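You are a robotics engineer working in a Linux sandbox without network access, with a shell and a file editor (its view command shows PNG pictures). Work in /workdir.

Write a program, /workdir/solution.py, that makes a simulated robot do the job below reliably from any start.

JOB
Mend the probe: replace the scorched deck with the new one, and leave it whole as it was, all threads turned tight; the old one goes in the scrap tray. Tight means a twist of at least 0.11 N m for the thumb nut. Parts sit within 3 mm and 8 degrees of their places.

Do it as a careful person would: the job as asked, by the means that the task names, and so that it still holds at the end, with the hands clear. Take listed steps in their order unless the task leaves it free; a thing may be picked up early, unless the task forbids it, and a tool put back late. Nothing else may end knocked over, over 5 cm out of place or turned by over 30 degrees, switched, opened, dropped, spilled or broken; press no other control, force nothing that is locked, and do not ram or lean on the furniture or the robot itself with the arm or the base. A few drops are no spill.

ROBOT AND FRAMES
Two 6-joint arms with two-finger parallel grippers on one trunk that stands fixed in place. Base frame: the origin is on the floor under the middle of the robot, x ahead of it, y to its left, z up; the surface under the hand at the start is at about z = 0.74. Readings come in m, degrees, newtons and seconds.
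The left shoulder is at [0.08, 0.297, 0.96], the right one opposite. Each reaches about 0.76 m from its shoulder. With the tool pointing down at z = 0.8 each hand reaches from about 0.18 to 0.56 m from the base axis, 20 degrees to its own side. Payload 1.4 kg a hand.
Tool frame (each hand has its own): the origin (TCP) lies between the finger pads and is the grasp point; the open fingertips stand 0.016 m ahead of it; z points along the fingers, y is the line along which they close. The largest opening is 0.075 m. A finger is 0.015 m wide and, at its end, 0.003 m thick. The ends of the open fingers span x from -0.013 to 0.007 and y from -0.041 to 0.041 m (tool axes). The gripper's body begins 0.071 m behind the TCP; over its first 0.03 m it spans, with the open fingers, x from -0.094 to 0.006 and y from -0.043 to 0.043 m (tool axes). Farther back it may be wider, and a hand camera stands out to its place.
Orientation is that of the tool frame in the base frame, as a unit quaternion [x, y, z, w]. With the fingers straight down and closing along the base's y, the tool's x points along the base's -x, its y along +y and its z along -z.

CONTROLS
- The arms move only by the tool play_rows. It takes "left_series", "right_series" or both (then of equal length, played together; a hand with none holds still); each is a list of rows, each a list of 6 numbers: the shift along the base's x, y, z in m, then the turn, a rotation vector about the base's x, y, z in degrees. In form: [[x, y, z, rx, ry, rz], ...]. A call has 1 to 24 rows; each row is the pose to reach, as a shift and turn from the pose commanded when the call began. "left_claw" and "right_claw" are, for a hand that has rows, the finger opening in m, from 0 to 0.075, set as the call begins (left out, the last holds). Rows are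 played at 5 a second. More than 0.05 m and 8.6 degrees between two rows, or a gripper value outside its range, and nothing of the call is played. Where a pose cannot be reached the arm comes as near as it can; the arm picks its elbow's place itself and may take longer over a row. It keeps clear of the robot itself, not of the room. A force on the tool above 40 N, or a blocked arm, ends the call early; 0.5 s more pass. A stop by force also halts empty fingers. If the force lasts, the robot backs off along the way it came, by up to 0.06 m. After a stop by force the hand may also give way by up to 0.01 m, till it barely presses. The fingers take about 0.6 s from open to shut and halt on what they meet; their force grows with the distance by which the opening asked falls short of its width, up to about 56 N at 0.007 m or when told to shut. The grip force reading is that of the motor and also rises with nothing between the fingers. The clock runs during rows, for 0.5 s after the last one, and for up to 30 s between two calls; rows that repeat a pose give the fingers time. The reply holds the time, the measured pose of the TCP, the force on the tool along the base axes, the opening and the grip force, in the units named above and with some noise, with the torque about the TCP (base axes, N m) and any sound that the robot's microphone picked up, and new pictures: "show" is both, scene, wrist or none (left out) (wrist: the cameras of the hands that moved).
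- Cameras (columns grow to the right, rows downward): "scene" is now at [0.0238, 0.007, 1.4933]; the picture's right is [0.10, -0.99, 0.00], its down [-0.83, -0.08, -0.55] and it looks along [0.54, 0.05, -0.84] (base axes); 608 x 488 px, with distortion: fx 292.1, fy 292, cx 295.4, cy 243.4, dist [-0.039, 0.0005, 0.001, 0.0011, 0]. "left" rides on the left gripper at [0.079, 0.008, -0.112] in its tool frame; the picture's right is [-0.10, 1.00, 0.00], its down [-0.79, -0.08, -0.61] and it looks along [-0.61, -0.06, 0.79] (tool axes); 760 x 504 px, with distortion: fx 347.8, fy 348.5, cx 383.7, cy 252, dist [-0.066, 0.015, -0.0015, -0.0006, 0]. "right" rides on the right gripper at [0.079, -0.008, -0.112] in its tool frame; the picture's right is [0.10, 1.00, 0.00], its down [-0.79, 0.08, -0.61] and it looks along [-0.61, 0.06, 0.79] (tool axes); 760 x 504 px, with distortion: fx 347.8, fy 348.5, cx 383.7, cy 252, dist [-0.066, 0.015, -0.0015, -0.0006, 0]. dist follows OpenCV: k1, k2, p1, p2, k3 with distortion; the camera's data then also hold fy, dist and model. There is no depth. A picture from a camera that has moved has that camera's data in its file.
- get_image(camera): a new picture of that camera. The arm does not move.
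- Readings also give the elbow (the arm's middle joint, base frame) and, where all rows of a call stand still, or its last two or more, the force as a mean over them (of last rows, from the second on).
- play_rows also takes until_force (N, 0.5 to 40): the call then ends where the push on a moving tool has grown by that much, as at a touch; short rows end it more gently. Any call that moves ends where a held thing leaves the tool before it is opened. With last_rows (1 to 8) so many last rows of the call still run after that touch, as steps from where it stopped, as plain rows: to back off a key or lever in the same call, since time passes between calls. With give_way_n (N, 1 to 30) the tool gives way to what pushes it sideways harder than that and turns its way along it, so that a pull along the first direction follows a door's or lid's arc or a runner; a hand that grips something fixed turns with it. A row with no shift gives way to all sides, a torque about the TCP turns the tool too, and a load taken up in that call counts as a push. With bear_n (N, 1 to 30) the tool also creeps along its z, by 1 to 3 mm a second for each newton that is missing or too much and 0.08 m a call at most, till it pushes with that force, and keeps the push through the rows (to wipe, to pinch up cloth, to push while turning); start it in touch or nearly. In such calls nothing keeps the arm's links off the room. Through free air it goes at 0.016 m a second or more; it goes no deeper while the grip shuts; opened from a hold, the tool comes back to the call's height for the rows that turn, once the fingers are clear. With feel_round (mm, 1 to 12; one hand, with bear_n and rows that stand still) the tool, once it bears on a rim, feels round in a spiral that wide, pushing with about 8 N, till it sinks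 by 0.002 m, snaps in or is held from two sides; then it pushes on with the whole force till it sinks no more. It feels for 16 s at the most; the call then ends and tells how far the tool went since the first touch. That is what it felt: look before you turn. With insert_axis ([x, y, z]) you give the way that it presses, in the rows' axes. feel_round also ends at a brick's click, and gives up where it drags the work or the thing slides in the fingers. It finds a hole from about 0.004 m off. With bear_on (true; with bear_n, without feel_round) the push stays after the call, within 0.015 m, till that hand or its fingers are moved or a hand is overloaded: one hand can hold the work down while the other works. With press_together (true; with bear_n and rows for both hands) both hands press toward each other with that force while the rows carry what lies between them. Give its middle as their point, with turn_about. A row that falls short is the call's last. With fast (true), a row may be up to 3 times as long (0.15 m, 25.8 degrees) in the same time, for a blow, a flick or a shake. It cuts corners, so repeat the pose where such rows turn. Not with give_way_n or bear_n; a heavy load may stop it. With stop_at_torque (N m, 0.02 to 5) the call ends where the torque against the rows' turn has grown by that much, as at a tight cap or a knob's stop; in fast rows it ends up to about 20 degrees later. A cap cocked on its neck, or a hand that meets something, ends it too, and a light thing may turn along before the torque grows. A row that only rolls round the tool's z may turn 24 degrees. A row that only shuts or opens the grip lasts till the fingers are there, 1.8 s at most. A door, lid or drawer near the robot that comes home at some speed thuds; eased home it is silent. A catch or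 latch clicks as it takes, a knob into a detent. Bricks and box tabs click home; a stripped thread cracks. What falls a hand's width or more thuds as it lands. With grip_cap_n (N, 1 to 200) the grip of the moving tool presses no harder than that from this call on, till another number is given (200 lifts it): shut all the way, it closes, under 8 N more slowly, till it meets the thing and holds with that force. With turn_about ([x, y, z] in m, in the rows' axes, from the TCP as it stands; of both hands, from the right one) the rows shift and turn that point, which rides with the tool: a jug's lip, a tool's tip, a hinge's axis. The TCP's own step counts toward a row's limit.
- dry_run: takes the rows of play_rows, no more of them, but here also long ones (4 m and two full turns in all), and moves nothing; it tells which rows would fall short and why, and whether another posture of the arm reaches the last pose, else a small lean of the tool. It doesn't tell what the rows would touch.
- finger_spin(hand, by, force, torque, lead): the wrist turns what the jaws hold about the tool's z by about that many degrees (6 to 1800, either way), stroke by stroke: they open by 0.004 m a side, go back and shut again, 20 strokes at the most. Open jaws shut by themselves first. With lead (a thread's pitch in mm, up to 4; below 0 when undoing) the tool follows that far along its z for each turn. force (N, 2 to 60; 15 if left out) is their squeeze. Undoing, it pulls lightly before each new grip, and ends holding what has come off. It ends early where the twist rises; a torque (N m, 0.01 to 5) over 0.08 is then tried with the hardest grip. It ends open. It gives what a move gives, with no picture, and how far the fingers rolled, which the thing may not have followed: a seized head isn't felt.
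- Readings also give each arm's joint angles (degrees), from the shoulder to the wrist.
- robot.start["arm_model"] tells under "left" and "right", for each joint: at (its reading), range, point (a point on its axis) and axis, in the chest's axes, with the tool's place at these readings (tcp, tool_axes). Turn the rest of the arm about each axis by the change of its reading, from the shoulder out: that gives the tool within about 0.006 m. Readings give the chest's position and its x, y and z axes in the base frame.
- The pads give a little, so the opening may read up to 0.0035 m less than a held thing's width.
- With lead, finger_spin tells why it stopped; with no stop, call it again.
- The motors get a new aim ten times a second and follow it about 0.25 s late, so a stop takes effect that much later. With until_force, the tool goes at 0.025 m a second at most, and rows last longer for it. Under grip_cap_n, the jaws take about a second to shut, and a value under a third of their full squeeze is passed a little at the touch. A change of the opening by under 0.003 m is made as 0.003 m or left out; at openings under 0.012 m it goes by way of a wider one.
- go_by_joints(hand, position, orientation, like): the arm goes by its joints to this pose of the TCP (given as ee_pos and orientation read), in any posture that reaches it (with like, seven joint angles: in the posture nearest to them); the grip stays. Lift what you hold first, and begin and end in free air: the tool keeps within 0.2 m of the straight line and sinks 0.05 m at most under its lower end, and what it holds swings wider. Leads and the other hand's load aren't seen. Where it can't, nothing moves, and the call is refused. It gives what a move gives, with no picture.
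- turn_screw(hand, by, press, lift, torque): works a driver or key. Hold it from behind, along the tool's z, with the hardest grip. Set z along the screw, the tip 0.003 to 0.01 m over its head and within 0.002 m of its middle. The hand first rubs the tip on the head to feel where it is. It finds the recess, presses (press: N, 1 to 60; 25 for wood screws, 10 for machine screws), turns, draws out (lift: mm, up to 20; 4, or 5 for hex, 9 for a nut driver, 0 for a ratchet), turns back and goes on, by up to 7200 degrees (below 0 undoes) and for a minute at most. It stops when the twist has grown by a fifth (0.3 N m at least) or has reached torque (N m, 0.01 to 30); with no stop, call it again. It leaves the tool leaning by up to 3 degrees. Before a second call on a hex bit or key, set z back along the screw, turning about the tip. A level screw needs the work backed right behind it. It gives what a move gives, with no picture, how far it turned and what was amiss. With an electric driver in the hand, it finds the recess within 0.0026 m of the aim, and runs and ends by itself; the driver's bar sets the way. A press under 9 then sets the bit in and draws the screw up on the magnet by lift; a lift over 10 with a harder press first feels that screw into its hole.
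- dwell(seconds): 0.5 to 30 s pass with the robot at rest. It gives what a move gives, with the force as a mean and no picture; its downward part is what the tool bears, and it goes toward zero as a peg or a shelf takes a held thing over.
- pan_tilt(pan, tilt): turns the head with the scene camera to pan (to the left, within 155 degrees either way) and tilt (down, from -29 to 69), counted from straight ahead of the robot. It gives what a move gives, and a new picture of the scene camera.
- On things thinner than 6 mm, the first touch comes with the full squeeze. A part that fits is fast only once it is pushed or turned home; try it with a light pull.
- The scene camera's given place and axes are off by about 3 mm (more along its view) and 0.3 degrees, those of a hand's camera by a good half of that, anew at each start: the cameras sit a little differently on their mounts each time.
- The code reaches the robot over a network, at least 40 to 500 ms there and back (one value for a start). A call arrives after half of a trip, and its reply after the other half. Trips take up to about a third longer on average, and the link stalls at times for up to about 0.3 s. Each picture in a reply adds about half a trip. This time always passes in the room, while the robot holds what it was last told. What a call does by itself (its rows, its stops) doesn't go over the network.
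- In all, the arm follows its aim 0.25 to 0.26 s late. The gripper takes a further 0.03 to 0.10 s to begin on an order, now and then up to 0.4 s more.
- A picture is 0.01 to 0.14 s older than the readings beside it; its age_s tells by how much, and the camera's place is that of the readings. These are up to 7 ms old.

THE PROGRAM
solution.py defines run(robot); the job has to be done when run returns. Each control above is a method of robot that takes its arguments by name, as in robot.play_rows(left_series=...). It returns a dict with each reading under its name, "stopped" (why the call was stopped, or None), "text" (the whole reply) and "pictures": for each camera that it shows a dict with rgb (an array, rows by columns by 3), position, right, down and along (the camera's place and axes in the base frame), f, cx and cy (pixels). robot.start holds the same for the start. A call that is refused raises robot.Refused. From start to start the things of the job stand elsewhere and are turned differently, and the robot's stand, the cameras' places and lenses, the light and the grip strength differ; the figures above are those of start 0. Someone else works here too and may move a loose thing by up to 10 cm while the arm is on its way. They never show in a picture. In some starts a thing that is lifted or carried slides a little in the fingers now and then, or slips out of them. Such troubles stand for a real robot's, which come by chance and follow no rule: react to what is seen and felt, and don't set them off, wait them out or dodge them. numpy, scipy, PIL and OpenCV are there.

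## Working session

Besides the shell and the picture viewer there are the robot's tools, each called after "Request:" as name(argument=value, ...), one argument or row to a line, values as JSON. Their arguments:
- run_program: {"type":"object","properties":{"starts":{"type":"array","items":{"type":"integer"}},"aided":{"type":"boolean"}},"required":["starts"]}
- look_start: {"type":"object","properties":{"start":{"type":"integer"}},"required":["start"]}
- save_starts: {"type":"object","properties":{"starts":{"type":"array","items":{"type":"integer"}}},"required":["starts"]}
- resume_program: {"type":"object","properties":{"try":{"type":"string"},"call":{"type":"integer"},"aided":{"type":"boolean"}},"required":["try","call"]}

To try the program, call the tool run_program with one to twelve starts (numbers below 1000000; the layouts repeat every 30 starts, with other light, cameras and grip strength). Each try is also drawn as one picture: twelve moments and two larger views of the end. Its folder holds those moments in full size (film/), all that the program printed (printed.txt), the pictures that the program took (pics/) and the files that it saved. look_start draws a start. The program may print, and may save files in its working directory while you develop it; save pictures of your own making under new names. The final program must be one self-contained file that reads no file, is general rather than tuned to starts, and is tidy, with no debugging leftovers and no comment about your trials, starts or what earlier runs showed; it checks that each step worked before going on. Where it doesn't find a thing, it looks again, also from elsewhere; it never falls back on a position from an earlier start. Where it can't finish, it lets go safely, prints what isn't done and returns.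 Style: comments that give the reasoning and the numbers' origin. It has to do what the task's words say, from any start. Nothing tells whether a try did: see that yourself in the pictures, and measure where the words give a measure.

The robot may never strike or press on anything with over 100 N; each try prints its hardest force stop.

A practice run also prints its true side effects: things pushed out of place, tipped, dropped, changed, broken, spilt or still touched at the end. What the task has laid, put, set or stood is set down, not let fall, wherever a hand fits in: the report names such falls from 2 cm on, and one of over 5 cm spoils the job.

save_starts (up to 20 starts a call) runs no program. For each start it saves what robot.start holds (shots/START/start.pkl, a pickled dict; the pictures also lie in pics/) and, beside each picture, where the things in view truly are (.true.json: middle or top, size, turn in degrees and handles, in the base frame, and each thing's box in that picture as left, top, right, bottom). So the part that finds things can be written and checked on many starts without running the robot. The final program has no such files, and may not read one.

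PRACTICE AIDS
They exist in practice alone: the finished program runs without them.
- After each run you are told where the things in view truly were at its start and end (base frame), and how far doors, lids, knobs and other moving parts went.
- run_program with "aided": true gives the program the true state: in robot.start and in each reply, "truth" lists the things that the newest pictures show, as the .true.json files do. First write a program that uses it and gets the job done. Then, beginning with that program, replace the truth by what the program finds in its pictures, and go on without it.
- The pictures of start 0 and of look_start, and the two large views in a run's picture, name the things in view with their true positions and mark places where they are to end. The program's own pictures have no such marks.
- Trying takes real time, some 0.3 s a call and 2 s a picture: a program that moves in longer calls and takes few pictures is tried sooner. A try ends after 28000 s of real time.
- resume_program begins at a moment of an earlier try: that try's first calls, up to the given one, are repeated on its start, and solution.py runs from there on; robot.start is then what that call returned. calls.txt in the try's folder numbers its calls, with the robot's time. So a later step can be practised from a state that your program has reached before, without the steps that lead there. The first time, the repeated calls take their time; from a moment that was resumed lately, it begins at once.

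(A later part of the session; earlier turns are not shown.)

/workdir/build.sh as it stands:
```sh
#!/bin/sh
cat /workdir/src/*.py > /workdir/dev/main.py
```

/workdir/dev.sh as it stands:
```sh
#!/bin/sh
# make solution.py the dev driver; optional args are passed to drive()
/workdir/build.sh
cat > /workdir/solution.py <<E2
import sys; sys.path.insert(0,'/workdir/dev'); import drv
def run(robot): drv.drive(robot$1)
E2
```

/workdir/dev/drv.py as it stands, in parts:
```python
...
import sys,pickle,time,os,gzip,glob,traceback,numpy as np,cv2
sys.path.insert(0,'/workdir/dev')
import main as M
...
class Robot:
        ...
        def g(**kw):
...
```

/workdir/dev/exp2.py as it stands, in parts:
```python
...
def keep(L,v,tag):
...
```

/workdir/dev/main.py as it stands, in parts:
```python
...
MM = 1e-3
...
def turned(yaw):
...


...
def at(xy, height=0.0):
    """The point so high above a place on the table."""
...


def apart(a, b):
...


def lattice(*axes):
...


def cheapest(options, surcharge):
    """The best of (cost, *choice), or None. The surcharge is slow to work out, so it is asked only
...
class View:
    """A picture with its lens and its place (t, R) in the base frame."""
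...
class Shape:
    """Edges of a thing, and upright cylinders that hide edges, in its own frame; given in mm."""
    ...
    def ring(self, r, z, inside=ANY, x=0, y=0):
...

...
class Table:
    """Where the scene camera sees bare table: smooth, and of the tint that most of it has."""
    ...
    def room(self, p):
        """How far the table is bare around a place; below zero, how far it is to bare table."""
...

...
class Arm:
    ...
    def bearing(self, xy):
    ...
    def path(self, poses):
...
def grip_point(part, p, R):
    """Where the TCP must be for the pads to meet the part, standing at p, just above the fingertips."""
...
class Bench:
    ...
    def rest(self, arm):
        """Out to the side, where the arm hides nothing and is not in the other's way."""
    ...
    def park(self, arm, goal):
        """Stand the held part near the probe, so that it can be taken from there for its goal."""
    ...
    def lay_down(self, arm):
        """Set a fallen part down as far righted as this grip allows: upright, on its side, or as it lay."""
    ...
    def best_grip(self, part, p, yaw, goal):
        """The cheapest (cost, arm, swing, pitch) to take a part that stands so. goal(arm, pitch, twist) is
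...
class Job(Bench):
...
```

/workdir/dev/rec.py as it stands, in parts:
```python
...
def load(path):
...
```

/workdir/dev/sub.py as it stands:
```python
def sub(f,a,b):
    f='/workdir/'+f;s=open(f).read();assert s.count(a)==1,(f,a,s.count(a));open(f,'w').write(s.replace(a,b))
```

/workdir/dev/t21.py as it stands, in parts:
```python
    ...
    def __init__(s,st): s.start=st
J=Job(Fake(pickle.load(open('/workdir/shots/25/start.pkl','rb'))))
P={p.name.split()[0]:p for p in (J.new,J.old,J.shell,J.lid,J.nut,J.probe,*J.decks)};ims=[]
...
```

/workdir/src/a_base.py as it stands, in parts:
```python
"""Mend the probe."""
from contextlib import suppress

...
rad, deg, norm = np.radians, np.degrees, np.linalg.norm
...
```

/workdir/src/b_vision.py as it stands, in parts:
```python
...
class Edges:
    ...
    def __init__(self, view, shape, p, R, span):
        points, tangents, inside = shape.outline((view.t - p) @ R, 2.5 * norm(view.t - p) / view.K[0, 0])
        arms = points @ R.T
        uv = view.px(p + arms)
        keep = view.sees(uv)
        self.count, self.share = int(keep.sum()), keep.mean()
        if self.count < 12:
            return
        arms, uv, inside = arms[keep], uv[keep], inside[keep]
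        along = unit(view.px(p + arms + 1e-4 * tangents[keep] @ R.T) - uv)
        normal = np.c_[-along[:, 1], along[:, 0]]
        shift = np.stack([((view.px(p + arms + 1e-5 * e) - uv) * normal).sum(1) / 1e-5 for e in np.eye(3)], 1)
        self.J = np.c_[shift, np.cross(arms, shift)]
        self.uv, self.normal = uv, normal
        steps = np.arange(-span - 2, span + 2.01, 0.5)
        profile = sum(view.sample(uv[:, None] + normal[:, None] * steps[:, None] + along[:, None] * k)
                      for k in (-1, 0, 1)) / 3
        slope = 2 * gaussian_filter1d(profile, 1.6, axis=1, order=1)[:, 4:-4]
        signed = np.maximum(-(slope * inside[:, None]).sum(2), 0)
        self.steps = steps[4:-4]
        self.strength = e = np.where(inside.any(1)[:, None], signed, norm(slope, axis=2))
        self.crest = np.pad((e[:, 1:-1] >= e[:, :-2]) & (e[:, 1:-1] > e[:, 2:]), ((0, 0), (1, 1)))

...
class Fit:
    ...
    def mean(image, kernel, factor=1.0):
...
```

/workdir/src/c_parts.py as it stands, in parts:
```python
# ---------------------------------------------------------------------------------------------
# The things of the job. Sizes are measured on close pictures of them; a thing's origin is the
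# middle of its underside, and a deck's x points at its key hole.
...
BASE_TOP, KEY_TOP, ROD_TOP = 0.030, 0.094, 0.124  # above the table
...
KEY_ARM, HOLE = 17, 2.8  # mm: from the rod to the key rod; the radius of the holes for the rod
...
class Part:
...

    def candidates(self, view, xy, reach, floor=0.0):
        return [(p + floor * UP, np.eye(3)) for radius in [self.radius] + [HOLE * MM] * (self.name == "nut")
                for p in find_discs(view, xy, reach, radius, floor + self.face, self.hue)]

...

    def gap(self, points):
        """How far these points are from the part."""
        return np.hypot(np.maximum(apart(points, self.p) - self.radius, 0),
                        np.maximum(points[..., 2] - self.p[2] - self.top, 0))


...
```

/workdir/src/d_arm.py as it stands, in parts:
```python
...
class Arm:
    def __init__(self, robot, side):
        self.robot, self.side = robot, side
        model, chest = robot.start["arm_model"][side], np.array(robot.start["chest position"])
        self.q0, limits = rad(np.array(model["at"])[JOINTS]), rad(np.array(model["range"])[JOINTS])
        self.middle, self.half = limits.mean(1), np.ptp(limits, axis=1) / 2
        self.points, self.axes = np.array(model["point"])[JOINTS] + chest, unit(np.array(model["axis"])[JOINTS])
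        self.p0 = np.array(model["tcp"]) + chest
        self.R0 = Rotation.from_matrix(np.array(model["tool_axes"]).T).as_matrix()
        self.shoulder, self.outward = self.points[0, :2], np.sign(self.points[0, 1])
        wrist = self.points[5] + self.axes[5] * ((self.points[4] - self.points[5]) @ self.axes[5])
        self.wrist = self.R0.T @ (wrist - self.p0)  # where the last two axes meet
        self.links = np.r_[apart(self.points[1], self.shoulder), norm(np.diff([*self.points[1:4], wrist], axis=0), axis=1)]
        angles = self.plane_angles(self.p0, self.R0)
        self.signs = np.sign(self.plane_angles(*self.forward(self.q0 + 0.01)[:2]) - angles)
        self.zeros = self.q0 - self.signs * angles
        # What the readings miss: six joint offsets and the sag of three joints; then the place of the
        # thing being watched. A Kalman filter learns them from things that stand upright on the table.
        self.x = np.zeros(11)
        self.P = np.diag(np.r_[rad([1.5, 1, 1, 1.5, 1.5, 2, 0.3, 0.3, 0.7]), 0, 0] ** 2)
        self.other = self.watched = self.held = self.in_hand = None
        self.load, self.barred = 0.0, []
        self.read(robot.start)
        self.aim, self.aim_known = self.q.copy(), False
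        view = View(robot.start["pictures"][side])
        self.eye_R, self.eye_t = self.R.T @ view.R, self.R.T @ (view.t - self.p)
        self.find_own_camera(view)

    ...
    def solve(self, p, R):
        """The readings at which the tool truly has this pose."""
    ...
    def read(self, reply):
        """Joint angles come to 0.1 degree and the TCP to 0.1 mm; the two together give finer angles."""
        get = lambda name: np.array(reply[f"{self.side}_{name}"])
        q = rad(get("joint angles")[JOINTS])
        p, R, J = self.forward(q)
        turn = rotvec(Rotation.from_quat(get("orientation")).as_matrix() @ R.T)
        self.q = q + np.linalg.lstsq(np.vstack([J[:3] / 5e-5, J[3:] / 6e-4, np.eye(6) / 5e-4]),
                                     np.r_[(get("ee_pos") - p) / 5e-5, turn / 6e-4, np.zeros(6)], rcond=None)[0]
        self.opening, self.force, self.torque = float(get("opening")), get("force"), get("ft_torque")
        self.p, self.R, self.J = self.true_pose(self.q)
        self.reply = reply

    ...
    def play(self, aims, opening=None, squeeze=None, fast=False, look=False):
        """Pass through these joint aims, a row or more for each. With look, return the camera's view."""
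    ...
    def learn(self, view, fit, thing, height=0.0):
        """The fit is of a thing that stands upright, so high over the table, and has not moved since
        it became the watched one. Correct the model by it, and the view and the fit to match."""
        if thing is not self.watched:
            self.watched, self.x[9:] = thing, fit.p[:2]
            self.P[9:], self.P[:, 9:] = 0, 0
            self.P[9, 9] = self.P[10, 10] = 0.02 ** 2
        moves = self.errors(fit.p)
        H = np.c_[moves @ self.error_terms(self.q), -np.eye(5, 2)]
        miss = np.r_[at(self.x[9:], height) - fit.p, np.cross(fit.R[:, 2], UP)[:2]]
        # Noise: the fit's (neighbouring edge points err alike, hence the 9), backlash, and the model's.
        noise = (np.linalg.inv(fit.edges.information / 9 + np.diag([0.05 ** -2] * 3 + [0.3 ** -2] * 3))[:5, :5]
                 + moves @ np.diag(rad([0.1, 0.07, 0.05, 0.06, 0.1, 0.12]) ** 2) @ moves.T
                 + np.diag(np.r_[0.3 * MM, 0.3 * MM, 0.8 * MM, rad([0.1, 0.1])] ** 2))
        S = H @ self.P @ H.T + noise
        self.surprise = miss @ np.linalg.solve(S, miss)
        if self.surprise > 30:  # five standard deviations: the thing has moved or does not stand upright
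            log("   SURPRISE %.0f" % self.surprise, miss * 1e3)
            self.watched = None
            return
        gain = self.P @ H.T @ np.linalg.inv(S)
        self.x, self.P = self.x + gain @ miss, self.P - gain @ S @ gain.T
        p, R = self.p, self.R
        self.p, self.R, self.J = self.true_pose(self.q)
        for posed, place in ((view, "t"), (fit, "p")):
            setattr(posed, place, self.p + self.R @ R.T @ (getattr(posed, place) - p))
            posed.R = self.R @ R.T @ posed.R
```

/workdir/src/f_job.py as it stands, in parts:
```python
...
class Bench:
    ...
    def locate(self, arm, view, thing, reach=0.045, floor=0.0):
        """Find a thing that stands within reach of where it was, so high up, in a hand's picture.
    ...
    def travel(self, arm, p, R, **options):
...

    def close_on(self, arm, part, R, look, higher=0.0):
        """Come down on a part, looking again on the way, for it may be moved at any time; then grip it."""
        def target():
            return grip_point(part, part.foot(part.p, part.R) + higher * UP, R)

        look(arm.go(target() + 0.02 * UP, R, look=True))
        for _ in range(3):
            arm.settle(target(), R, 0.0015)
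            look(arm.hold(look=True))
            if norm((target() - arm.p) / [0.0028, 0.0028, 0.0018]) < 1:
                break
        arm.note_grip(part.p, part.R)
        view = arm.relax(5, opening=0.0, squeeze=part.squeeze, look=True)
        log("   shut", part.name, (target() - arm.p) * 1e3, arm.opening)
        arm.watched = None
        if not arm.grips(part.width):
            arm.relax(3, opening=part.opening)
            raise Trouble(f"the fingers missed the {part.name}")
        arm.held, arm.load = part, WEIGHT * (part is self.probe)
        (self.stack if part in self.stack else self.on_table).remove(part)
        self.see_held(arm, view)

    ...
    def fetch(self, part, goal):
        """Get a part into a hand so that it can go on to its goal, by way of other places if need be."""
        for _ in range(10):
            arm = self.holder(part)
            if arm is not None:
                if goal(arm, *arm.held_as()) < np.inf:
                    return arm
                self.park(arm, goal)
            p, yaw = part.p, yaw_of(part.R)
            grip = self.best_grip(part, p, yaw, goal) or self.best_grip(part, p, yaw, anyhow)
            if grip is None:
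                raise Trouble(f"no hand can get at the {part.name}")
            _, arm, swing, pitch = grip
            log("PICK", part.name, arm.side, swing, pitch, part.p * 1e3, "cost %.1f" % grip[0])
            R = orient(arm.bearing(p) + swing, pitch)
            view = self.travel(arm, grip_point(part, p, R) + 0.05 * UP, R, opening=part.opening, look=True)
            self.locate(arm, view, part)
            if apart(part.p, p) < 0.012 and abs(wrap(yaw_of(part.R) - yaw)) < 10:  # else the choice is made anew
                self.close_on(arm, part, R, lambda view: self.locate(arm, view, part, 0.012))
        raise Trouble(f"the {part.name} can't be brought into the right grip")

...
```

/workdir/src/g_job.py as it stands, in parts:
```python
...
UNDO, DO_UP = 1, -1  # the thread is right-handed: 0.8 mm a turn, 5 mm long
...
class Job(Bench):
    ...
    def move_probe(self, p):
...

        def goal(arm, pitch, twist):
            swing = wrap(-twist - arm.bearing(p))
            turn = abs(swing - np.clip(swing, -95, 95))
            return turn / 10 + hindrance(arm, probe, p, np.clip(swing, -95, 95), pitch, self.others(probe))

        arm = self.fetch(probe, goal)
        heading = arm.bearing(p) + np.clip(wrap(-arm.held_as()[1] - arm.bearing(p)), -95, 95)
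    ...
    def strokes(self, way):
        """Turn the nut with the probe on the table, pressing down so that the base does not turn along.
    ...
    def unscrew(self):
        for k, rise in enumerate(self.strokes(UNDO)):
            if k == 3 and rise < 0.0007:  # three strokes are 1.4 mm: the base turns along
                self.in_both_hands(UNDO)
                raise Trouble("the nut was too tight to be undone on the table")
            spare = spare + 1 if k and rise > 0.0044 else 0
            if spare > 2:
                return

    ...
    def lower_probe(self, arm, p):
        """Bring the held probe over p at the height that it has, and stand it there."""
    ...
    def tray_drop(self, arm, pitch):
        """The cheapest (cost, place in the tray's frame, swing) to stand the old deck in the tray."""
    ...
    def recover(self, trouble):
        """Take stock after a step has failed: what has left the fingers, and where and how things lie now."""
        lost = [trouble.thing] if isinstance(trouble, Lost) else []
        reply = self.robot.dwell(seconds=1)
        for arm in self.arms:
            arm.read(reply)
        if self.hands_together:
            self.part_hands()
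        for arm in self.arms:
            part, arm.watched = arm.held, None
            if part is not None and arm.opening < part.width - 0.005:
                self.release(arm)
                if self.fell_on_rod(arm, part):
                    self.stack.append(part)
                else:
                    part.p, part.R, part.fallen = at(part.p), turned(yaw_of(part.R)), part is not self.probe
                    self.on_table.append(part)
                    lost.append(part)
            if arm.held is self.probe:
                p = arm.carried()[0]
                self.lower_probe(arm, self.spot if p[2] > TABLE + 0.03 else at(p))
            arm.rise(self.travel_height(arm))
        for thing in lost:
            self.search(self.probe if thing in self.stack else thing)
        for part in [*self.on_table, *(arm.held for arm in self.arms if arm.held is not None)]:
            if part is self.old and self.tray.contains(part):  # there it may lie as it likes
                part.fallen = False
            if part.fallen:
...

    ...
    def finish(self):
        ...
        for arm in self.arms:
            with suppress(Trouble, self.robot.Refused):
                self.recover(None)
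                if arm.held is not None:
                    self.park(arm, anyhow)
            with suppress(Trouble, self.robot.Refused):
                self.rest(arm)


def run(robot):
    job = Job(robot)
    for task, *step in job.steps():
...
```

```bash
cd /workdir && cat > dev/t22.py <<'E'
import sys,pickle;sys.path.insert(0,'/workdir/dev')
from drv import *
M.log=lambda *a:None;M.note=lambda *a:None
class Fake:
    def __init__(s,st): s.start=st
st=pickle.load(open('/workdir/shots/25/start.pkl','rb'));J=Job(Fake(st));J.table=Table(View(st['pictures']['scene']))
J.probe.p=at([.35,.29]);J.new.p=at([.313,.093]);J.tray.p=at([.55,.06]);full=list(J.stack)
for part in (J.nut,J.lid,J.shell,J.decks[2],J.decks[0],J.old):
    J.stack[:]=full[:full.index(part)]
    for gap in (.002,.01,.025):
        out=[]
        for a in range(0,360,45):
            p=J.probe.p+turned(a)[:,0]*(.029+gap+part.radius);g=J.best_grip(part,p,0,anyhow);out.append('  --' if g is None else '%4.1f'%g[0])
        print('%-14s'%part.name,gap,*out)
E
python3 dev/t22.py; PYTHONPATH=dev python3 - <<'E'
from sub import sub
sub('src/c_parts.py','''    def gap(self, points):
        """How far these points are from the part."""
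        return np.hypot(np.maximum(apart(points, self.p) - self.radius, 0),
                        np.maximum(points[..., 2] - self.p[2] - self.top, 0))
''','''    def bulk(self):
        """Radius and height of upright cylinders that hold all of it."""
        return [(self.radius, self.top)]

    def gap(self, points):
        """How far these points are from the part."""
        aside, above = apart(points, self.p), points[..., 2] - self.p[2]
        return np.min([np.hypot(np.maximum(aside - r, 0), np.maximum(above - top, 0)) for r, top in self.bulk()], 0)
''')
sub('src/c_parts.py','''    def candidates(self, view, xy, reach, floor=0.0):
        discs =''','''    def bulk(self):
        return [(self.radius, BASE_TOP), ((KEY_ARM + 2) * MM, KEY_TOP), (HOLE * MM, ROD_TOP),
                *((part.radius, part.seat + part.top) for part in self.stack)]

    def candidates(self, view, xy, reach, floor=0.0):
        discs =''')
E
./build.sh; echo; python3 dev/t22.py
```

```text
nut            0.002   --   --   --   --   --   --   --   --
nut            0.01   --   --   --   --   --   --   --   --
nut            0.025   --   --  6.4  4.6   --  4.4  5.3   --
lid            0.002   --   --  6.9  5.5   --  5.3  6.2   --
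lid            0.01   --   --  6.2  4.2   --  4.0  4.9   --
lid            0.025  3.2  3.9  2.6  2.6  6.5  3.1  1.9  2.2
shell          0.002  3.0  3.4  2.4  2.6   --  3.0  3.4  2.5
shell          0.01  0.2  0.2  1.1  1.4   --  2.6  0.7  0.8
shell          0.025  0.0  0.2  0.5  1.1  4.8  1.1  0.5  0.0
radio deck     0.002   --   --   --   --   --  6.0   --   --
radio deck     0.01   --   --  6.6  4.8   --  4.7  5.5   --
radio deck     0.025   --   --  5.1  3.2   --  3.3  2.4  2.7
camera deck    0.002   --   --   --   --   --  6.0   --   --
camera deck    0.01   --   --  6.6  4.8   --  4.7  5.5   --
camera deck    0.025   --   --  5.1  3.2   --  3.3  2.4  2.7
scorched deck  0.002   --   --   --   --   --  6.0   --   --
scorched deck  0.01   --   --  6.6  4.8   --  4.7  5.5   --
scorched deck  0.025  4.1  3.4  2.7  3.2   --  3.3  2.4  2.7

nut            0.002   --   --   --  5.5   --  6.2   --   --
nut            0.01   --   --   --  5.7   --  5.7  6.4   --
nut            0.025   --   --  5.7  4.1   --  4.0  4.8   --
lid            0.002  3.3  3.4  2.5  3.0   --  3.4  4.2  2.8
lid            0.01  2.5  3.0  2.5  3.2   --  3.2  4.0  2.0
lid            0.025  2.0  2.4  2.5  2.6  5.0  2.1  1.9  2.0
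shell          0.002  0.0  0.2  0.8  1.9  2.0  1.4  0.8  0.2
shell          0.01  0.0  0.2  0.5  1.1  1.7  1.1  0.5  0.2
shell          0.025  0.0  0.2  0.5  1.1  1.9  0.9  0.5  0.0
radio deck     0.002  5.8  5.7  3.0  3.2   --  3.5  4.6  2.5
radio deck     0.01  2.8  2.8  2.2  3.0   --  3.0  2.9  1.5
radio deck     0.025  0.8  1.6  2.0  2.5  4.7  1.7  1.8  1.1
camera deck    0.002  2.8  2.7  3.0  3.2   --  3.1  2.6  2.5
camera deck    0.01  2.8  2.8  2.2  3.0   --  3.0  2.9  1.5
camera deck    0.025  0.8  1.6  1.9  2.2  4.3  1.7  1.6  1.1
scorched deck  0.002  2.7  2.7  3.0  3.2   --  3.1  2.6  2.5
scorched deck  0.01  2.8  2.8  2.2  3.0   --  3.0  2.8  1.5
scorched deck  0.025  0.8  1.6  1.9  2.2  4.3  1.7  1.6  1.1
```

```bash
cd /workdir && PYTHONPATH=dev python3 - <<'E'
from sub import sub
sub('src/a_base.py','"""Mend the probe."""\n','''"""Mend the probe: swap the scorched deck for the new one, close the probe up tight, scrap the old deck.

The probe is a base with a threaded rod and a shorter key rod. Over them go four decks (the scorched
one lowest), a clear shell, a lid and a thumb nut.

1. Find the probe, the new deck and the tray; carry the probe to where one arm can lift straight up over it.
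2. Undo the nut. Take the parts off one by one and stand each on bare table.
3. Stand the scorched deck in the tray. Put on the new deck, then the other parts in their old order.
4. Run the nut down and tighten it against the other hand, reading the twist in both wrists.
5. Put the probe back and take the hands away.

The arms' readings are off by more than the holes have play. So each move that matters goes by the
hand's camera, which sees the held part and its goal in one picture. Each step checks its result; if it
has failed, the program takes stock of what has slipped, been moved or fallen over, and tries it again.

Lengths are in m and angles in degrees, unless a comment says otherwise; joint angles are in radians.
"""
''')
sub('src/b_vision.py','''        self.count, self.share = int(keep.sum()), keep.mean()
''','''        self.count, self.share, self.information = int(keep.sum()), keep.mean(), np.zeros((6, 6))
''')
sub('src/d_arm.py','''        self.surprise = miss @ np.linalg.solve(S, miss)
        if self.surprise > 30:  # five standard deviations: the thing has moved or does not stand upright
            log("   SURPRISE %.0f" % self.surprise, miss * 1e3)
''','''        if miss @ np.linalg.solve(S, miss) > 30:  # five standard deviations: it has moved or does not stand upright
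            log("   SURPRISE", miss * 1e3)
''')
sub('src/d_arm.py','''        self.links = np.r_[apart(self.points[1], self.shoulder), norm(np.diff([*self.points[1:4], wrist], axis=0), axis=1)]
''','''        self.links = np.r_[apart(self.points[1], self.shoulder),
                           norm(np.diff([*self.points[1:4], wrist], axis=0), axis=1)]
''')
sub('src/d_arm.py','''        get = lambda name: np.array(reply[f"{self.side}_{name}"])
''','''        def get(name):
            return np.array(reply[f"{self.side}_{name}"])

''')
sub('src/g_job.py','''        for arm in self.arms:
            with suppress(Trouble, self.robot.Refused):
                self.recover(None)
                if arm.held is not None:
                    self.park(arm, anyhow)
            with suppress(Trouble, self.robot.Refused):
                self.rest(arm)
''','''        with suppress(Trouble, self.robot.Refused):
            self.recover(None)
        for arm in self.arms * 3:
            with suppress(Trouble, self.robot.Refused):
                if arm.held is self.probe:
                    self.lower_probe(arm, self.spot)
                elif arm.held is not None:
                    self.lay_down(arm)
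                self.rest(arm)
''')
E
python3 dev/release.py; awk 'length>118 {print FILENAME": "FNR": "length": "$0}' solution.py; python3 -m pyflakes solution.py 2>&1 | head; python3 -m pycodestyle --max-line-length=120 solution.py 2>&1 | head -20
```

```text
1884 lines; longest 127
solution.py: 1282: 124:             self.locate(arm, self.travel(arm, grip_point(part, p, R) + 0.05 * UP, R, opening=part.opening, look=True), part)
solution.py: 1306: 121:         best = cheapest([(apart(p, part.p) / 0.2 + abs(swing) / 180 + max(0.06 - self.table.room(p), 0) / 0.02, p, swing)
solution.py: 1452: 121:         nut = Fit(view, Shape().ring(11.7, 126).ring(2.8, 126), fit.p + 0.0025 * UP, fit.R, (0.3, 3, 0.01, 0.01), (8, 3))
solution.py: 1506: 127:         shifts, doubt, spans = lattice([0], [-18, 0, 18], [-18, 0, 18]) * MM @ turned(arm.bearing(p)).T, (10, 8, 4, 1), (24, 8)
solution.py: 1760: 121:         return {(arm, pitch): self.tray_drop(arm, pitch)[0] for arm in self.arms for pitch in (self.old.pitch, *PITCHES)}
solution.py: 1766: 125:         arm = self.fetch(old, lambda arm, pitch, twist: drops[arm, min((old.pitch, *PITCHES), key=lambda p: abs(p - pitch))])
python3.13: No module named pyflakes
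python3.13: No module named pycodestyle
```

```bash
cd /workdir && PYTHONPATH=dev python3 - <<'E'
from sub import sub
sub('src/f_job.py','''            self.locate(arm, self.travel(arm, grip_point(part, p, R) + 0.05 * UP, R, opening=part.opening, look=True), part)
''','''            self.hover(arm, part, p, R)
''')
sub('src/f_job.py','''            view = self.travel(arm, grip_point(part, p, R) + 0.05 * UP, R, opening=part.opening, look=True)
            self.locate(arm, view, part)
''','''            self.hover(arm, part, p, R)
''')
sub('src/f_job.py','''    def close_on(self, arm, part, R, look, higher=0.0):''','''    def hover(self, arm, part, p, R):
        """Bring the open hand over a part that was last seen at p, and find it from there."""
        view = self.travel(arm, grip_point(part, p, R) + 0.05 * UP, R, opening=part.opening, look=True)
        self.locate(arm, view, part)

    def close_on(self, arm, part, R, look, higher=0.0):''')
sub('src/f_job.py','''        best = cheapest([(apart(p, part.p) / 0.2 + abs(swing) / 180 + max(0.06 - self.table.room(p), 0) / 0.02, p, swing)
                         for p in spots for swing in SWINGS], surcharge)
''','''        best = cheapest([(apart(p, part.p) / 0.2 + abs(swing) / 180 + max(0.06 - self.table.room(p), 0) / 0.02,
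                          p, swing) for p in spots for swing in SWINGS], surcharge)
''')
sub('src/g_job.py','''        nut = Fit(view, Shape().ring(11.7, 126).ring(2.8, 126), fit.p + 0.0025 * UP, fit.R, (0.3, 3, 0.01, 0.01), (8, 3))
''','''        face = Shape().ring(11.7, 126).ring(HOLE, 126)  # of the nut when it is down on the lid
        nut = Fit(view, face, fit.p + 0.0025 * UP, fit.R, (0.3, 3, 0.01, 0.01), (8, 3))
''')
sub('src/g_job.py','''        shifts, doubt, spans = lattice([0], [-18, 0, 18], [-18, 0, 18]) * MM @ turned(arm.bearing(p)).T, (10, 8, 4, 1), (24, 8)
''','''        shifts = MM * lattice([0], [-18, 0, 18], [-18, 0, 18]) @ turned(arm.bearing(p)).T
        doubt, spans = (10, 8, 4, 1), (24, 8)
''')
sub('src/g_job.py','''        return {(arm, pitch): self.tray_drop(arm, pitch)[0] for arm in self.arms for pitch in (self.old.pitch, *PITCHES)}
''','''        pitches = self.old.pitch, *PITCHES
        return {(arm, pitch): self.tray_drop(arm, pitch)[0] for arm in self.arms for pitch in pitches}
''')
sub('src/g_job.py','''        arm = self.fetch(old, lambda arm, pitch, twist: drops[arm, min((old.pitch, *PITCHES), key=lambda p: abs(p - pitch))])
''','''
        def goal(arm, pitch, twist):
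            return drops[arm, min((old.pitch, *PITCHES), key=lambda planned: abs(planned - pitch))]

        arm = self.fetch(old, goal)
''')
sub('src/g_job.py','''        for k, rise in enumerate(self.strokes(UNDO)):
''','''        spare = 0  # strokes made with the nut at the top of the thread
        for k, rise in enumerate(self.strokes(UNDO)):
''')
E
./dev.sh; cp -r src src_036
```

```text
(no output)
```

Request:
run_program(
  starts=[22,23,26,27,28,29,17,16],
  aided=true,
)

```text
start 22: the program ran to its end; ended at 839 s after 415 calls; force stops 0; side effects: none; picture: runs/036_start22/film.png
truly, at the start (base frame, m): probe base middle [0.542, 0.239, 0.802], turned -20.0 degrees; new deck middle [0.456, 0.063, 0.749], turned 37.0 degrees; camera deck middle [0.542, 0.239, 0.797], turned -20.0 degrees; compass deck middle [0.542, 0.239, 0.815], turned -20.0 degrees; radio deck middle [0.542, 0.239, 0.833], turned -20.0 degrees; probe shell middle [0.542, 0.239, 0.806], turned -20.0 degrees; probe lid middle [0.542, 0.239, 0.847], turned -20.0 degrees; thumb nut middle [0.542, 0.239, 0.859], turned -20.0 degrees; scorched deck middle [0.542, 0.239, 0.779], turned -20.0 degrees; scrap tray top [0.65, -0.04, 0.744], turned -90.0 degrees; main spar middle [0.64, 0.447, 0.759], turned 0.0 degrees; rear spar middle [0.64, 0.483, 0.758], turned 0.0 degrees; scrap tray middle [0.65, -0.04, 0.752], turned -90.0 degrees
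truly, at the end (base frame, m): probe base middle [0.548, 0.236, 0.802], turned 28.0 degrees; new deck middle [0.548, 0.236, 0.779], turned 28.0 degrees; camera deck middle [0.548, 0.236, 0.797], turned 27.0 degrees; compass deck middle [0.547, 0.236, 0.815], turned 28.0 degrees; radio deck middle [0.548, 0.236, 0.833], turned 28.0 degrees; probe shell middle [0.548, 0.235, 0.806], turned 26.0 degrees; probe lid middle [0.548, 0.236, 0.847], turned 27.0 degrees; thumb nut middle [0.548, 0.236, 0.859], turned 12.0 degrees; scorched deck middle [0.647, -0.04, 0.753], turned -106.0 degrees; scrap tray top [0.65, -0.04, 0.744], turned -90.0 degrees; servo rib middle [0.568, 0.544, 0.761], turned -90.0 degrees; wing rib middle [0.567, 0.597, 0.76], turned -90.0 degrees; wing rib middle [0.572, 0.634, 0.762], turned -90.0 degrees; rib holder middle [0.572, 0.605, 0.748], turned -90.0 degrees; rear spar middle [0.64, 0.483, 0.758], turned 0.0 degrees; main spar middle [0.64, 0.447, 0.759], turned 0.0 degrees
Done t 834.1 wall 1327

start 23: the program ran to its end; ended at 768 s after 395 calls; force stops 0; side effects: none; picture: runs/036_start23/film.png
truly, at the start (base frame, m): probe base middle [0.405, 0.195, 0.802], turned -71.0 degrees; new deck middle [0.509, 0.053, 0.749], turned 18.0 degrees; camera deck middle [0.405, 0.195, 0.797], turned -71.0 degrees; compass deck middle [0.405, 0.195, 0.815], turned -71.0 degrees; radio deck middle [0.405, 0.195, 0.833], turned -71.0 degrees; probe shell middle [0.405, 0.195, 0.806], turned -71.0 degrees; probe lid middle [0.405, 0.195, 0.847], turned -71.0 degrees; thumb nut middle [0.405, 0.195, 0.859], turned -71.0 degrees; scorched deck middle [0.405, 0.195, 0.779], turned -71.0 degrees; scrap tray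 top [0.452, 0.331, 0.744], turned 78.0 degrees; scrap tray middle [0.452, 0.331, 0.752], turned 78.0 degrees; main spar middle [0.54, 0.547, 0.759], turned 0.0 degrees; rear spar middle [0.54, 0.583, 0.758], turned 0.0 degrees; spar rest middle [0.54, 0.565, 0.747], turned 0.0 degrees; servo rib middle [0.468, 0.644, 0.761], turned -90.0 degrees; wing rib middle [0.467, 0.697, 0.76], turned -90.0 degrees
truly, at the end (base frame, m): probe base middle [0.39, 0.193, 0.802], turned -11.0 degrees; new deck middle [0.389, 0.193, 0.779], turned -10.0 degrees; camera deck middle [0.389, 0.193, 0.797], turned -11.0 degrees; compass deck middle [0.389, 0.193, 0.815], turned -11.0 degrees; radio deck middle [0.389, 0.193, 0.833], turned -11.0 degrees; probe shell middle [0.389, 0.193, 0.806], turned -11.0 degrees; probe lid middle [0.389, 0.192, 0.847], turned -11.0 degrees; thumb nut middle [0.39, 0.193, 0.859], turned -95.0 degrees; scorched deck middle [0.441, 0.333, 0.753], turned -54.0 degrees; scrap tray top [0.452, 0.331, 0.744], turned 78.0 degrees; scrap tray middle [0.452, 0.331, 0.752], turned 78.0 degrees; servo rib middle [0.468, 0.644, 0.761], turned -90.0 degrees; main spar middle [0.54, 0.547, 0.759], turned 0.0 degrees; rear spar middle [0.54, 0.583, 0.758], turned 0.0 degrees; wing rib middle [0.467, 0.697, 0.76], turned -90.0 degrees; spar rest middle [0.54, 0.565, 0.747], turned 0.0 degrees
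Done t 762.9 wall 1289

start 26: the program ran to its end; ended at 730 s after 390 calls; force stops 0; side effects: none; picture: runs/036_start26/film.png
truly, at the start (base frame, m): probe base middle [0.373, 0.215, 0.802], turned -48.0 degrees; new deck middle [0.322, 0.053, 0.749], turned -10.0 degrees; camera deck middle [0.373, 0.215, 0.797], turned -48.0 degrees; compass deck middle [0.373, 0.215, 0.815], turned -48.0 degrees; radio deck middle [0.373, 0.215, 0.833], turned -48.0 degrees; probe shell middle [0.373, 0.215, 0.806], turned -48.0 degrees; probe lid middle [0.373, 0.215, 0.847], turned -48.0 degrees; thumb nut middle [0.373, 0.215, 0.859], turned -48.0 degrees; scorched deck middle [0.373, 0.215, 0.779], turned -48.0 degrees; scrap tray top [0.55, 0.01, 0.744], turned -90.0 degrees; scrap tray middle [0.55, 0.01, 0.752], turned -90.0 degrees; main spar middle [0.54, 0.497, 0.759], turned 0.0 degrees; rear spar middle [0.54, 0.533, 0.758], turned 0.0 degrees; spar rest middle [0.54, 0.515, 0.747], turned 0.0 degrees; servo rib middle [0.468, 0.594, 0.761], turned -90.0 degrees
truly, at the end (base frame, m): probe base middle [0.373, 0.224, 0.802], turned 13.0 degrees; new deck middle [0.373, 0.223, 0.779], turned 14.0 degrees; camera deck middle [0.373, 0.224, 0.797], turned 13.0 degrees; compass deck middle [0.373, 0.224, 0.815], turned 13.0 degrees; radio deck middle [0.373, 0.224, 0.833], turned 13.0 degrees; probe shell middle [0.373, 0.224, 0.806], turned 13.0 degrees; probe lid middle [0.372, 0.223, 0.847], turned 13.0 degrees; thumb nut middle [0.373, 0.224, 0.859], turned -7.0 degrees; scorched deck middle [0.551, 0.011, 0.753], turned -41.0 degrees; scrap tray top [0.55, 0.01, 0.744], turned -90.0 degrees; servo rib middle [0.468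, 0.594, 0.761], turned -90.0 degrees; rear spar middle [0.54, 0.533, 0.758], turned 0.0 degrees; main spar middle [0.54, 0.497, 0.759], turned 0.0 degrees; wing rib middle [0.467, 0.647, 0.76], turned -90.0 degrees; wing rib middle [0.472, 0.684, 0.762], turned -90.0 degrees; rib holder middle [0.472, 0.655, 0.748], turned -90.0 degrees
Done t 725.7 wall 1221

start 27: the program ran to its end; ended at 738 s after 413 calls; force stops 0; side effects: none; picture: runs/036_start27/film.png
truly, at the start (base frame, m): probe base middle [0.534, 0.213, 0.802], turned -139.0 degrees; new deck middle [0.544, 0.075, 0.749], turned 122.0 degrees; camera deck middle [0.534, 0.213, 0.797], turned -139.0 degrees; compass deck middle [0.534, 0.213, 0.815], turned -139.0 degrees; radio deck middle [0.534, 0.213, 0.833], turned -139.0 degrees; probe shell middle [0.534, 0.213, 0.806], turned -139.0 degrees; probe lid middle [0.534, 0.213, 0.847], turned -139.0 degrees; thumb nut middle [0.534, 0.213, 0.859], turned -139.0 degrees; scorched deck middle [0.534, 0.213, 0.779], turned -139.0 degrees; scrap tray top [0.343, 0.076, 0.744], turned 165.0 degrees; scrap tray middle [0.343, 0.076, 0.752], turned 165.0 degrees; main spar middle [0.54, 0.447, 0.759], turned 0.0 degrees; rear spar middle [0.54, 0.483, 0.758], turned 0.0 degrees; servo rib middle [0.468, 0.544, 0.761], turned -90.0 degrees; spar rest middle [0.54, 0.465, 0.747], turned 0.0 degrees; wing rib middle [0.467, 0.597, 0.76], turned -90.0 degrees
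truly, at the end (base frame, m): probe base middle [0.522, 0.218, 0.802], turned -50.0 degrees; new deck middle [0.522, 0.218, 0.779], turned -49.0 degrees; camera deck middle [0.522, 0.218, 0.797], turned -51.0 degrees; compass deck middle [0.522, 0.218, 0.815], turned -48.0 degrees; radio deck middle [0.522, 0.218, 0.833], turned -50.0 degrees; probe shell middle [0.522, 0.217, 0.806], turned -49.0 degrees; probe lid middle [0.522, 0.218, 0.847], turned -51.0 degrees; thumb nut middle [0.522, 0.218, 0.859], turned 93.0 degrees; scorched deck middle [0.344, 0.087, 0.753], turned 149.0 degrees; scrap tray top [0.343, 0.076, 0.744], turned 165.0 degrees; servo rib middle [0.468, 0.544, 0.761], turned -90.0 degrees; wing rib middle [0.467, 0.597, 0.76], turned -90.0 degrees; rear spar middle [0.54, 0.483, 0.758], turned 0.0 degrees; wing rib middle [0.472, 0.634, 0.762], turned -90.0 degrees; rib holder middle [0.472, 0.605, 0.748], turned -90.0 degrees; main spar middle [0.54, 0.447, 0.759], turned 0.0 degrees
Done t 732.7 wall 1224

start 28: the program ran to its end; ended at 793 s after 433 calls; force stops 0; side effects: none; picture: runs/036_start28/film.png
truly, at the start (base frame, m): probe base middle [0.39, 0.191, 0.802], turned -32.0 degrees; new deck middle [0.441, 0.282, 0.749], turned 14.0 degrees; camera deck middle [0.39, 0.191, 0.797], turned -32.0 degrees; compass deck middle [0.39, 0.191, 0.815], turned -32.0 degrees; radio deck middle [0.39, 0.191, 0.833], turned -32.0 degrees; probe shell middle [0.39, 0.191, 0.806], turned -32.0 degrees; probe lid middle [0.39, 0.191, 0.847], turned -32.0 degrees; thumb nut middle [0.39, 0.191, 0.859], turned -32.0 degrees; scorched deck middle [0.39, 0.191, 0.779], turned -32.0 degrees; scrap tray top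 [0.55, 0.01, 0.744], turned -90.0 degrees; scrap tray middle [0.55, 0.01, 0.752], turned -90.0 degrees; main spar middle [0.54, 0.497, 0.759], turned 0.0 degrees; rear spar middle [0.54, 0.533, 0.758], turned 0.0 degrees; spar rest middle [0.54, 0.515, 0.747], turned 0.0 degrees; servo rib middle [0.468, 0.594, 0.761], turned -90.0 degrees; wing rib middle [0.467, 0.647, 0.76], turned -90.0 degrees
truly, at the end (base frame, m): probe base middle [0.385, 0.186, 0.802], turned 80.0 degrees; new deck middle [0.385, 0.186, 0.779], turned 79.0 degrees; camera deck middle [0.385, 0.186, 0.797], turned 79.0 degrees; compass deck middle [0.385, 0.186, 0.815], turned 79.0 degrees; radio deck middle [0.385, 0.186, 0.833], turned 80.0 degrees; probe shell middle [0.385, 0.186, 0.806], turned 81.0 degrees; probe lid middle [0.384, 0.186, 0.847], turned 81.0 degrees; thumb nut middle [0.385, 0.186, 0.859], turned -138.0 degrees; scorched deck middle [0.549, 0.011, 0.753], turned -11.0 degrees; scrap tray top [0.55, 0.01, 0.744], turned -90.0 degrees; servo rib middle [0.468, 0.594, 0.761], turned -90.0 degrees; rear spar middle [0.54, 0.533, 0.758], turned 0.0 degrees; main spar middle [0.54, 0.497, 0.759], turned 0.0 degrees; wing rib middle [0.467, 0.647, 0.76], turned -90.0 degrees; spar rest middle [0.54, 0.515, 0.747], turned 0.0 degrees; rib holder middle [0.472, 0.655, 0.748], turned -90.0 degrees
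Trouble: the radio deck is not where it was
Done t 788.0 wall 1379

start 29: the program ran to its end; ended at 847 s after 453 calls; force stops 0; side effects: none; picture: runs/036_start29/film.png
truly, at the start (base frame, m): probe base middle [0.473, 0.291, 0.802], turned -21.0 degrees; new deck middle [0.451, 0.208, 0.749], turned 77.0 degrees; camera deck middle [0.473, 0.291, 0.797], turned -21.0 degrees; compass deck middle [0.473, 0.291, 0.815], turned -21.0 degrees; radio deck middle [0.473, 0.291, 0.833], turned -21.0 degrees; probe shell middle [0.473, 0.291, 0.806], turned -21.0 degrees; probe lid middle [0.473, 0.291, 0.847], turned -21.0 degrees; thumb nut middle [0.473, 0.291, 0.859], turned -21.0 degrees; scorched deck middle [0.473, 0.291, 0.779], turned -21.0 degrees; scrap tray top [0.446, 0.038, 0.744], turned -177.0 degrees; scrap tray middle [0.446, 0.038, 0.752], turned -177.0 degrees
truly, at the end (base frame, m): probe base middle [0.475, 0.29, 0.802], turned -5.0 degrees; new deck middle [0.474, 0.29, 0.779], turned -6.0 degrees; camera deck middle [0.475, 0.29, 0.797], turned -6.0 degrees; compass deck middle [0.475, 0.29, 0.815], turned -6.0 degrees; radio deck middle [0.475, 0.29, 0.833], turned -7.0 degrees; probe shell middle [0.475, 0.29, 0.806], turned -6.0 degrees; probe lid middle [0.475, 0.29, 0.847], turned 5.0 degrees; thumb nut middle [0.475, 0.29, 0.859], turned -7.0 degrees; scorched deck middle [0.432, 0.051, 0.753], turned -101.0 degrees; scrap tray top [0.446, 0.038, 0.744], turned -177.0 degrees; servo rib middle [0.518, 0.644, 0.761], turned -90.0 degrees; main spar middle [0.59, 0.547, 0.759], turned 0.0 degrees; rear spar middle [0.59, 0.583, 0.758], turned 0.0 degrees; wing rib middle [0.517, 0.697, 0.76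], turned -90.0 degrees; spar rest middle [0.59, 0.565, 0.747], turned 0.0 degrees; rib holder middle [0.522, 0.705, 0.748], turned -90.0 degrees
Trouble: the left arm was stopped: stopped in row 9 (left hand): the held thing left the tool; the commanded pose is now the measured one
Trouble: the right arm was stopped: stopped in row 1 (right hand): the arm was blocked (hand on something outside); the commanded pose is now the measured one
Done t 842.2 wall 1482

start 17: the program ran to its end; ended at 845 s after 420 calls; force stops 0; side effects: none; picture: runs/036_start17/film.png
truly, at the start (base frame, m): probe base middle [0.484, 0.071, 0.802], turned -142.0 degrees; new deck middle [0.411, -0.03, 0.749], turned 57.0 degrees; camera deck middle [0.484, 0.071, 0.797], turned -142.0 degrees; compass deck middle [0.484, 0.071, 0.815], turned -142.0 degrees; radio deck middle [0.484, 0.071, 0.833], turned -142.0 degrees; probe shell middle [0.484, 0.071, 0.806], turned -142.0 degrees; probe lid middle [0.484, 0.071, 0.847], turned -142.0 degrees; thumb nut middle [0.484, 0.071, 0.859], turned -142.0 degrees; scorched deck middle [0.484, 0.071, 0.779], turned -142.0 degrees; scrap tray top [0.55, -0.09, 0.744], turned -90.0 degrees; scrap tray middle [0.55, -0.09, 0.752], turned -90.0 degrees; main spar middle [0.54, 0.397, 0.759], turned 0.0 degrees; rear spar middle [0.54, 0.433, 0.758], turned 0.0 degrees
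truly, at the end (base frame, m): probe base middle [0.484, 0.065, 0.802], turned -104.0 degrees; new deck middle [0.484, 0.065, 0.779], turned -104.0 degrees; camera deck middle [0.484, 0.065, 0.797], turned -105.0 degrees; compass deck middle [0.484, 0.065, 0.815], turned -103.0 degrees; radio deck middle [0.484, 0.065, 0.833], turned -106.0 degrees; probe shell middle [0.484, 0.066, 0.806], turned -107.0 degrees; probe lid middle [0.484, 0.065, 0.847], turned -105.0 degrees; thumb nut middle [0.484, 0.065, 0.859], turned -83.0 degrees; scorched deck middle [0.536, -0.098, 0.753], turned 92.0 degrees; scrap tray top [0.55, -0.09, 0.744], turned -90.0 degrees; servo rib middle [0.468, 0.494, 0.761], turned -90.0 degrees; wing rib middle [0.467, 0.547, 0.76], turned -90.0 degrees; wing rib middle [0.472, 0.584, 0.762], turned -90.0 degrees; rib holder middle [0.472, 0.555, 0.748], turned -90.0 degrees; wing rib middle [0.464, 0.621, 0.759], turned -90.0 degrees; rear spar middle [0.54, 0.433, 0.758], turned 0.0 degrees
Trouble: the left arm was stopped: stopped in row 11 (left hand): the held thing left the tool; the commanded pose is now the measured one
Done t 839.6 wall 1337

start 16: the program ran to its end; ended at 797 s after 404 calls; force stops 0; side effects: none; picture: runs/036_start16/film.png
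truly, at the start (base frame, m): probe base middle [0.46, -0.071, 0.802], turned -155.0 degrees; new deck middle [0.28, -0.263, 0.749], turned -89.0 degrees; camera deck middle [0.46, -0.071, 0.797], turned -155.0 degrees; compass deck middle [0.46, -0.071, 0.815], turned -156.0 degrees; radio deck middle [0.46, -0.071, 0.833], turned -155.0 degrees; probe shell middle [0.46, -0.071, 0.806], turned -155.0 degrees; probe lid middle [0.46, -0.071, 0.847], turned -155.0 degrees; thumb nut middle [0.46, -0.071, 0.859], turned -155.0 degrees; scorched deck middle [0.46, -0.071, 0.779], turned -155.0 degrees; scrap tray top [0.457, -0.293, 0.744], turned -134.0 degrees; scrap tray middle [0.457, -0.293, 0.752], turned -134.0 degrees; leaflet middle [0.662, -0.433, 0.873], turned -138.0 degrees
truly, at the end (base frame, m): probe base middle [0.451, -0.067, 0.802], turned -47.0 degrees; new deck middle [0.451, -0.067, 0.779], turned -47.0 degrees; camera deck middle [0.451, -0.067, 0.797], turned -46.0 degrees; compass deck middle [0.451, -0.067, 0.815], turned -47.0 degrees; radio deck middle [0.451, -0.067, 0.833], turned -47.0 degrees; probe shell middle [0.451, -0.067, 0.806], turned -47.0 degrees; probe lid middle [0.451, -0.067, 0.847], turned -48.0 degrees; thumb nut middle [0.451, -0.067, 0.859], turned 102.0 degrees; scorched deck middle [0.446, -0.283, 0.753], turned 124.0 degrees; scrap tray top [0.457, -0.293, 0.744], turned -134.0 degrees; scrap tray middle [0.457, -0.293, 0.752], turned -134.0 degrees; leaflet middle [0.662, -0.433, 0.873], turned -138.0 degrees
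Trouble: [ 0.46 -0.07  0.88] is out of the right arm's reach
Trouble: the compass deck is not where it was
Done t 788.2 wall 1258
```

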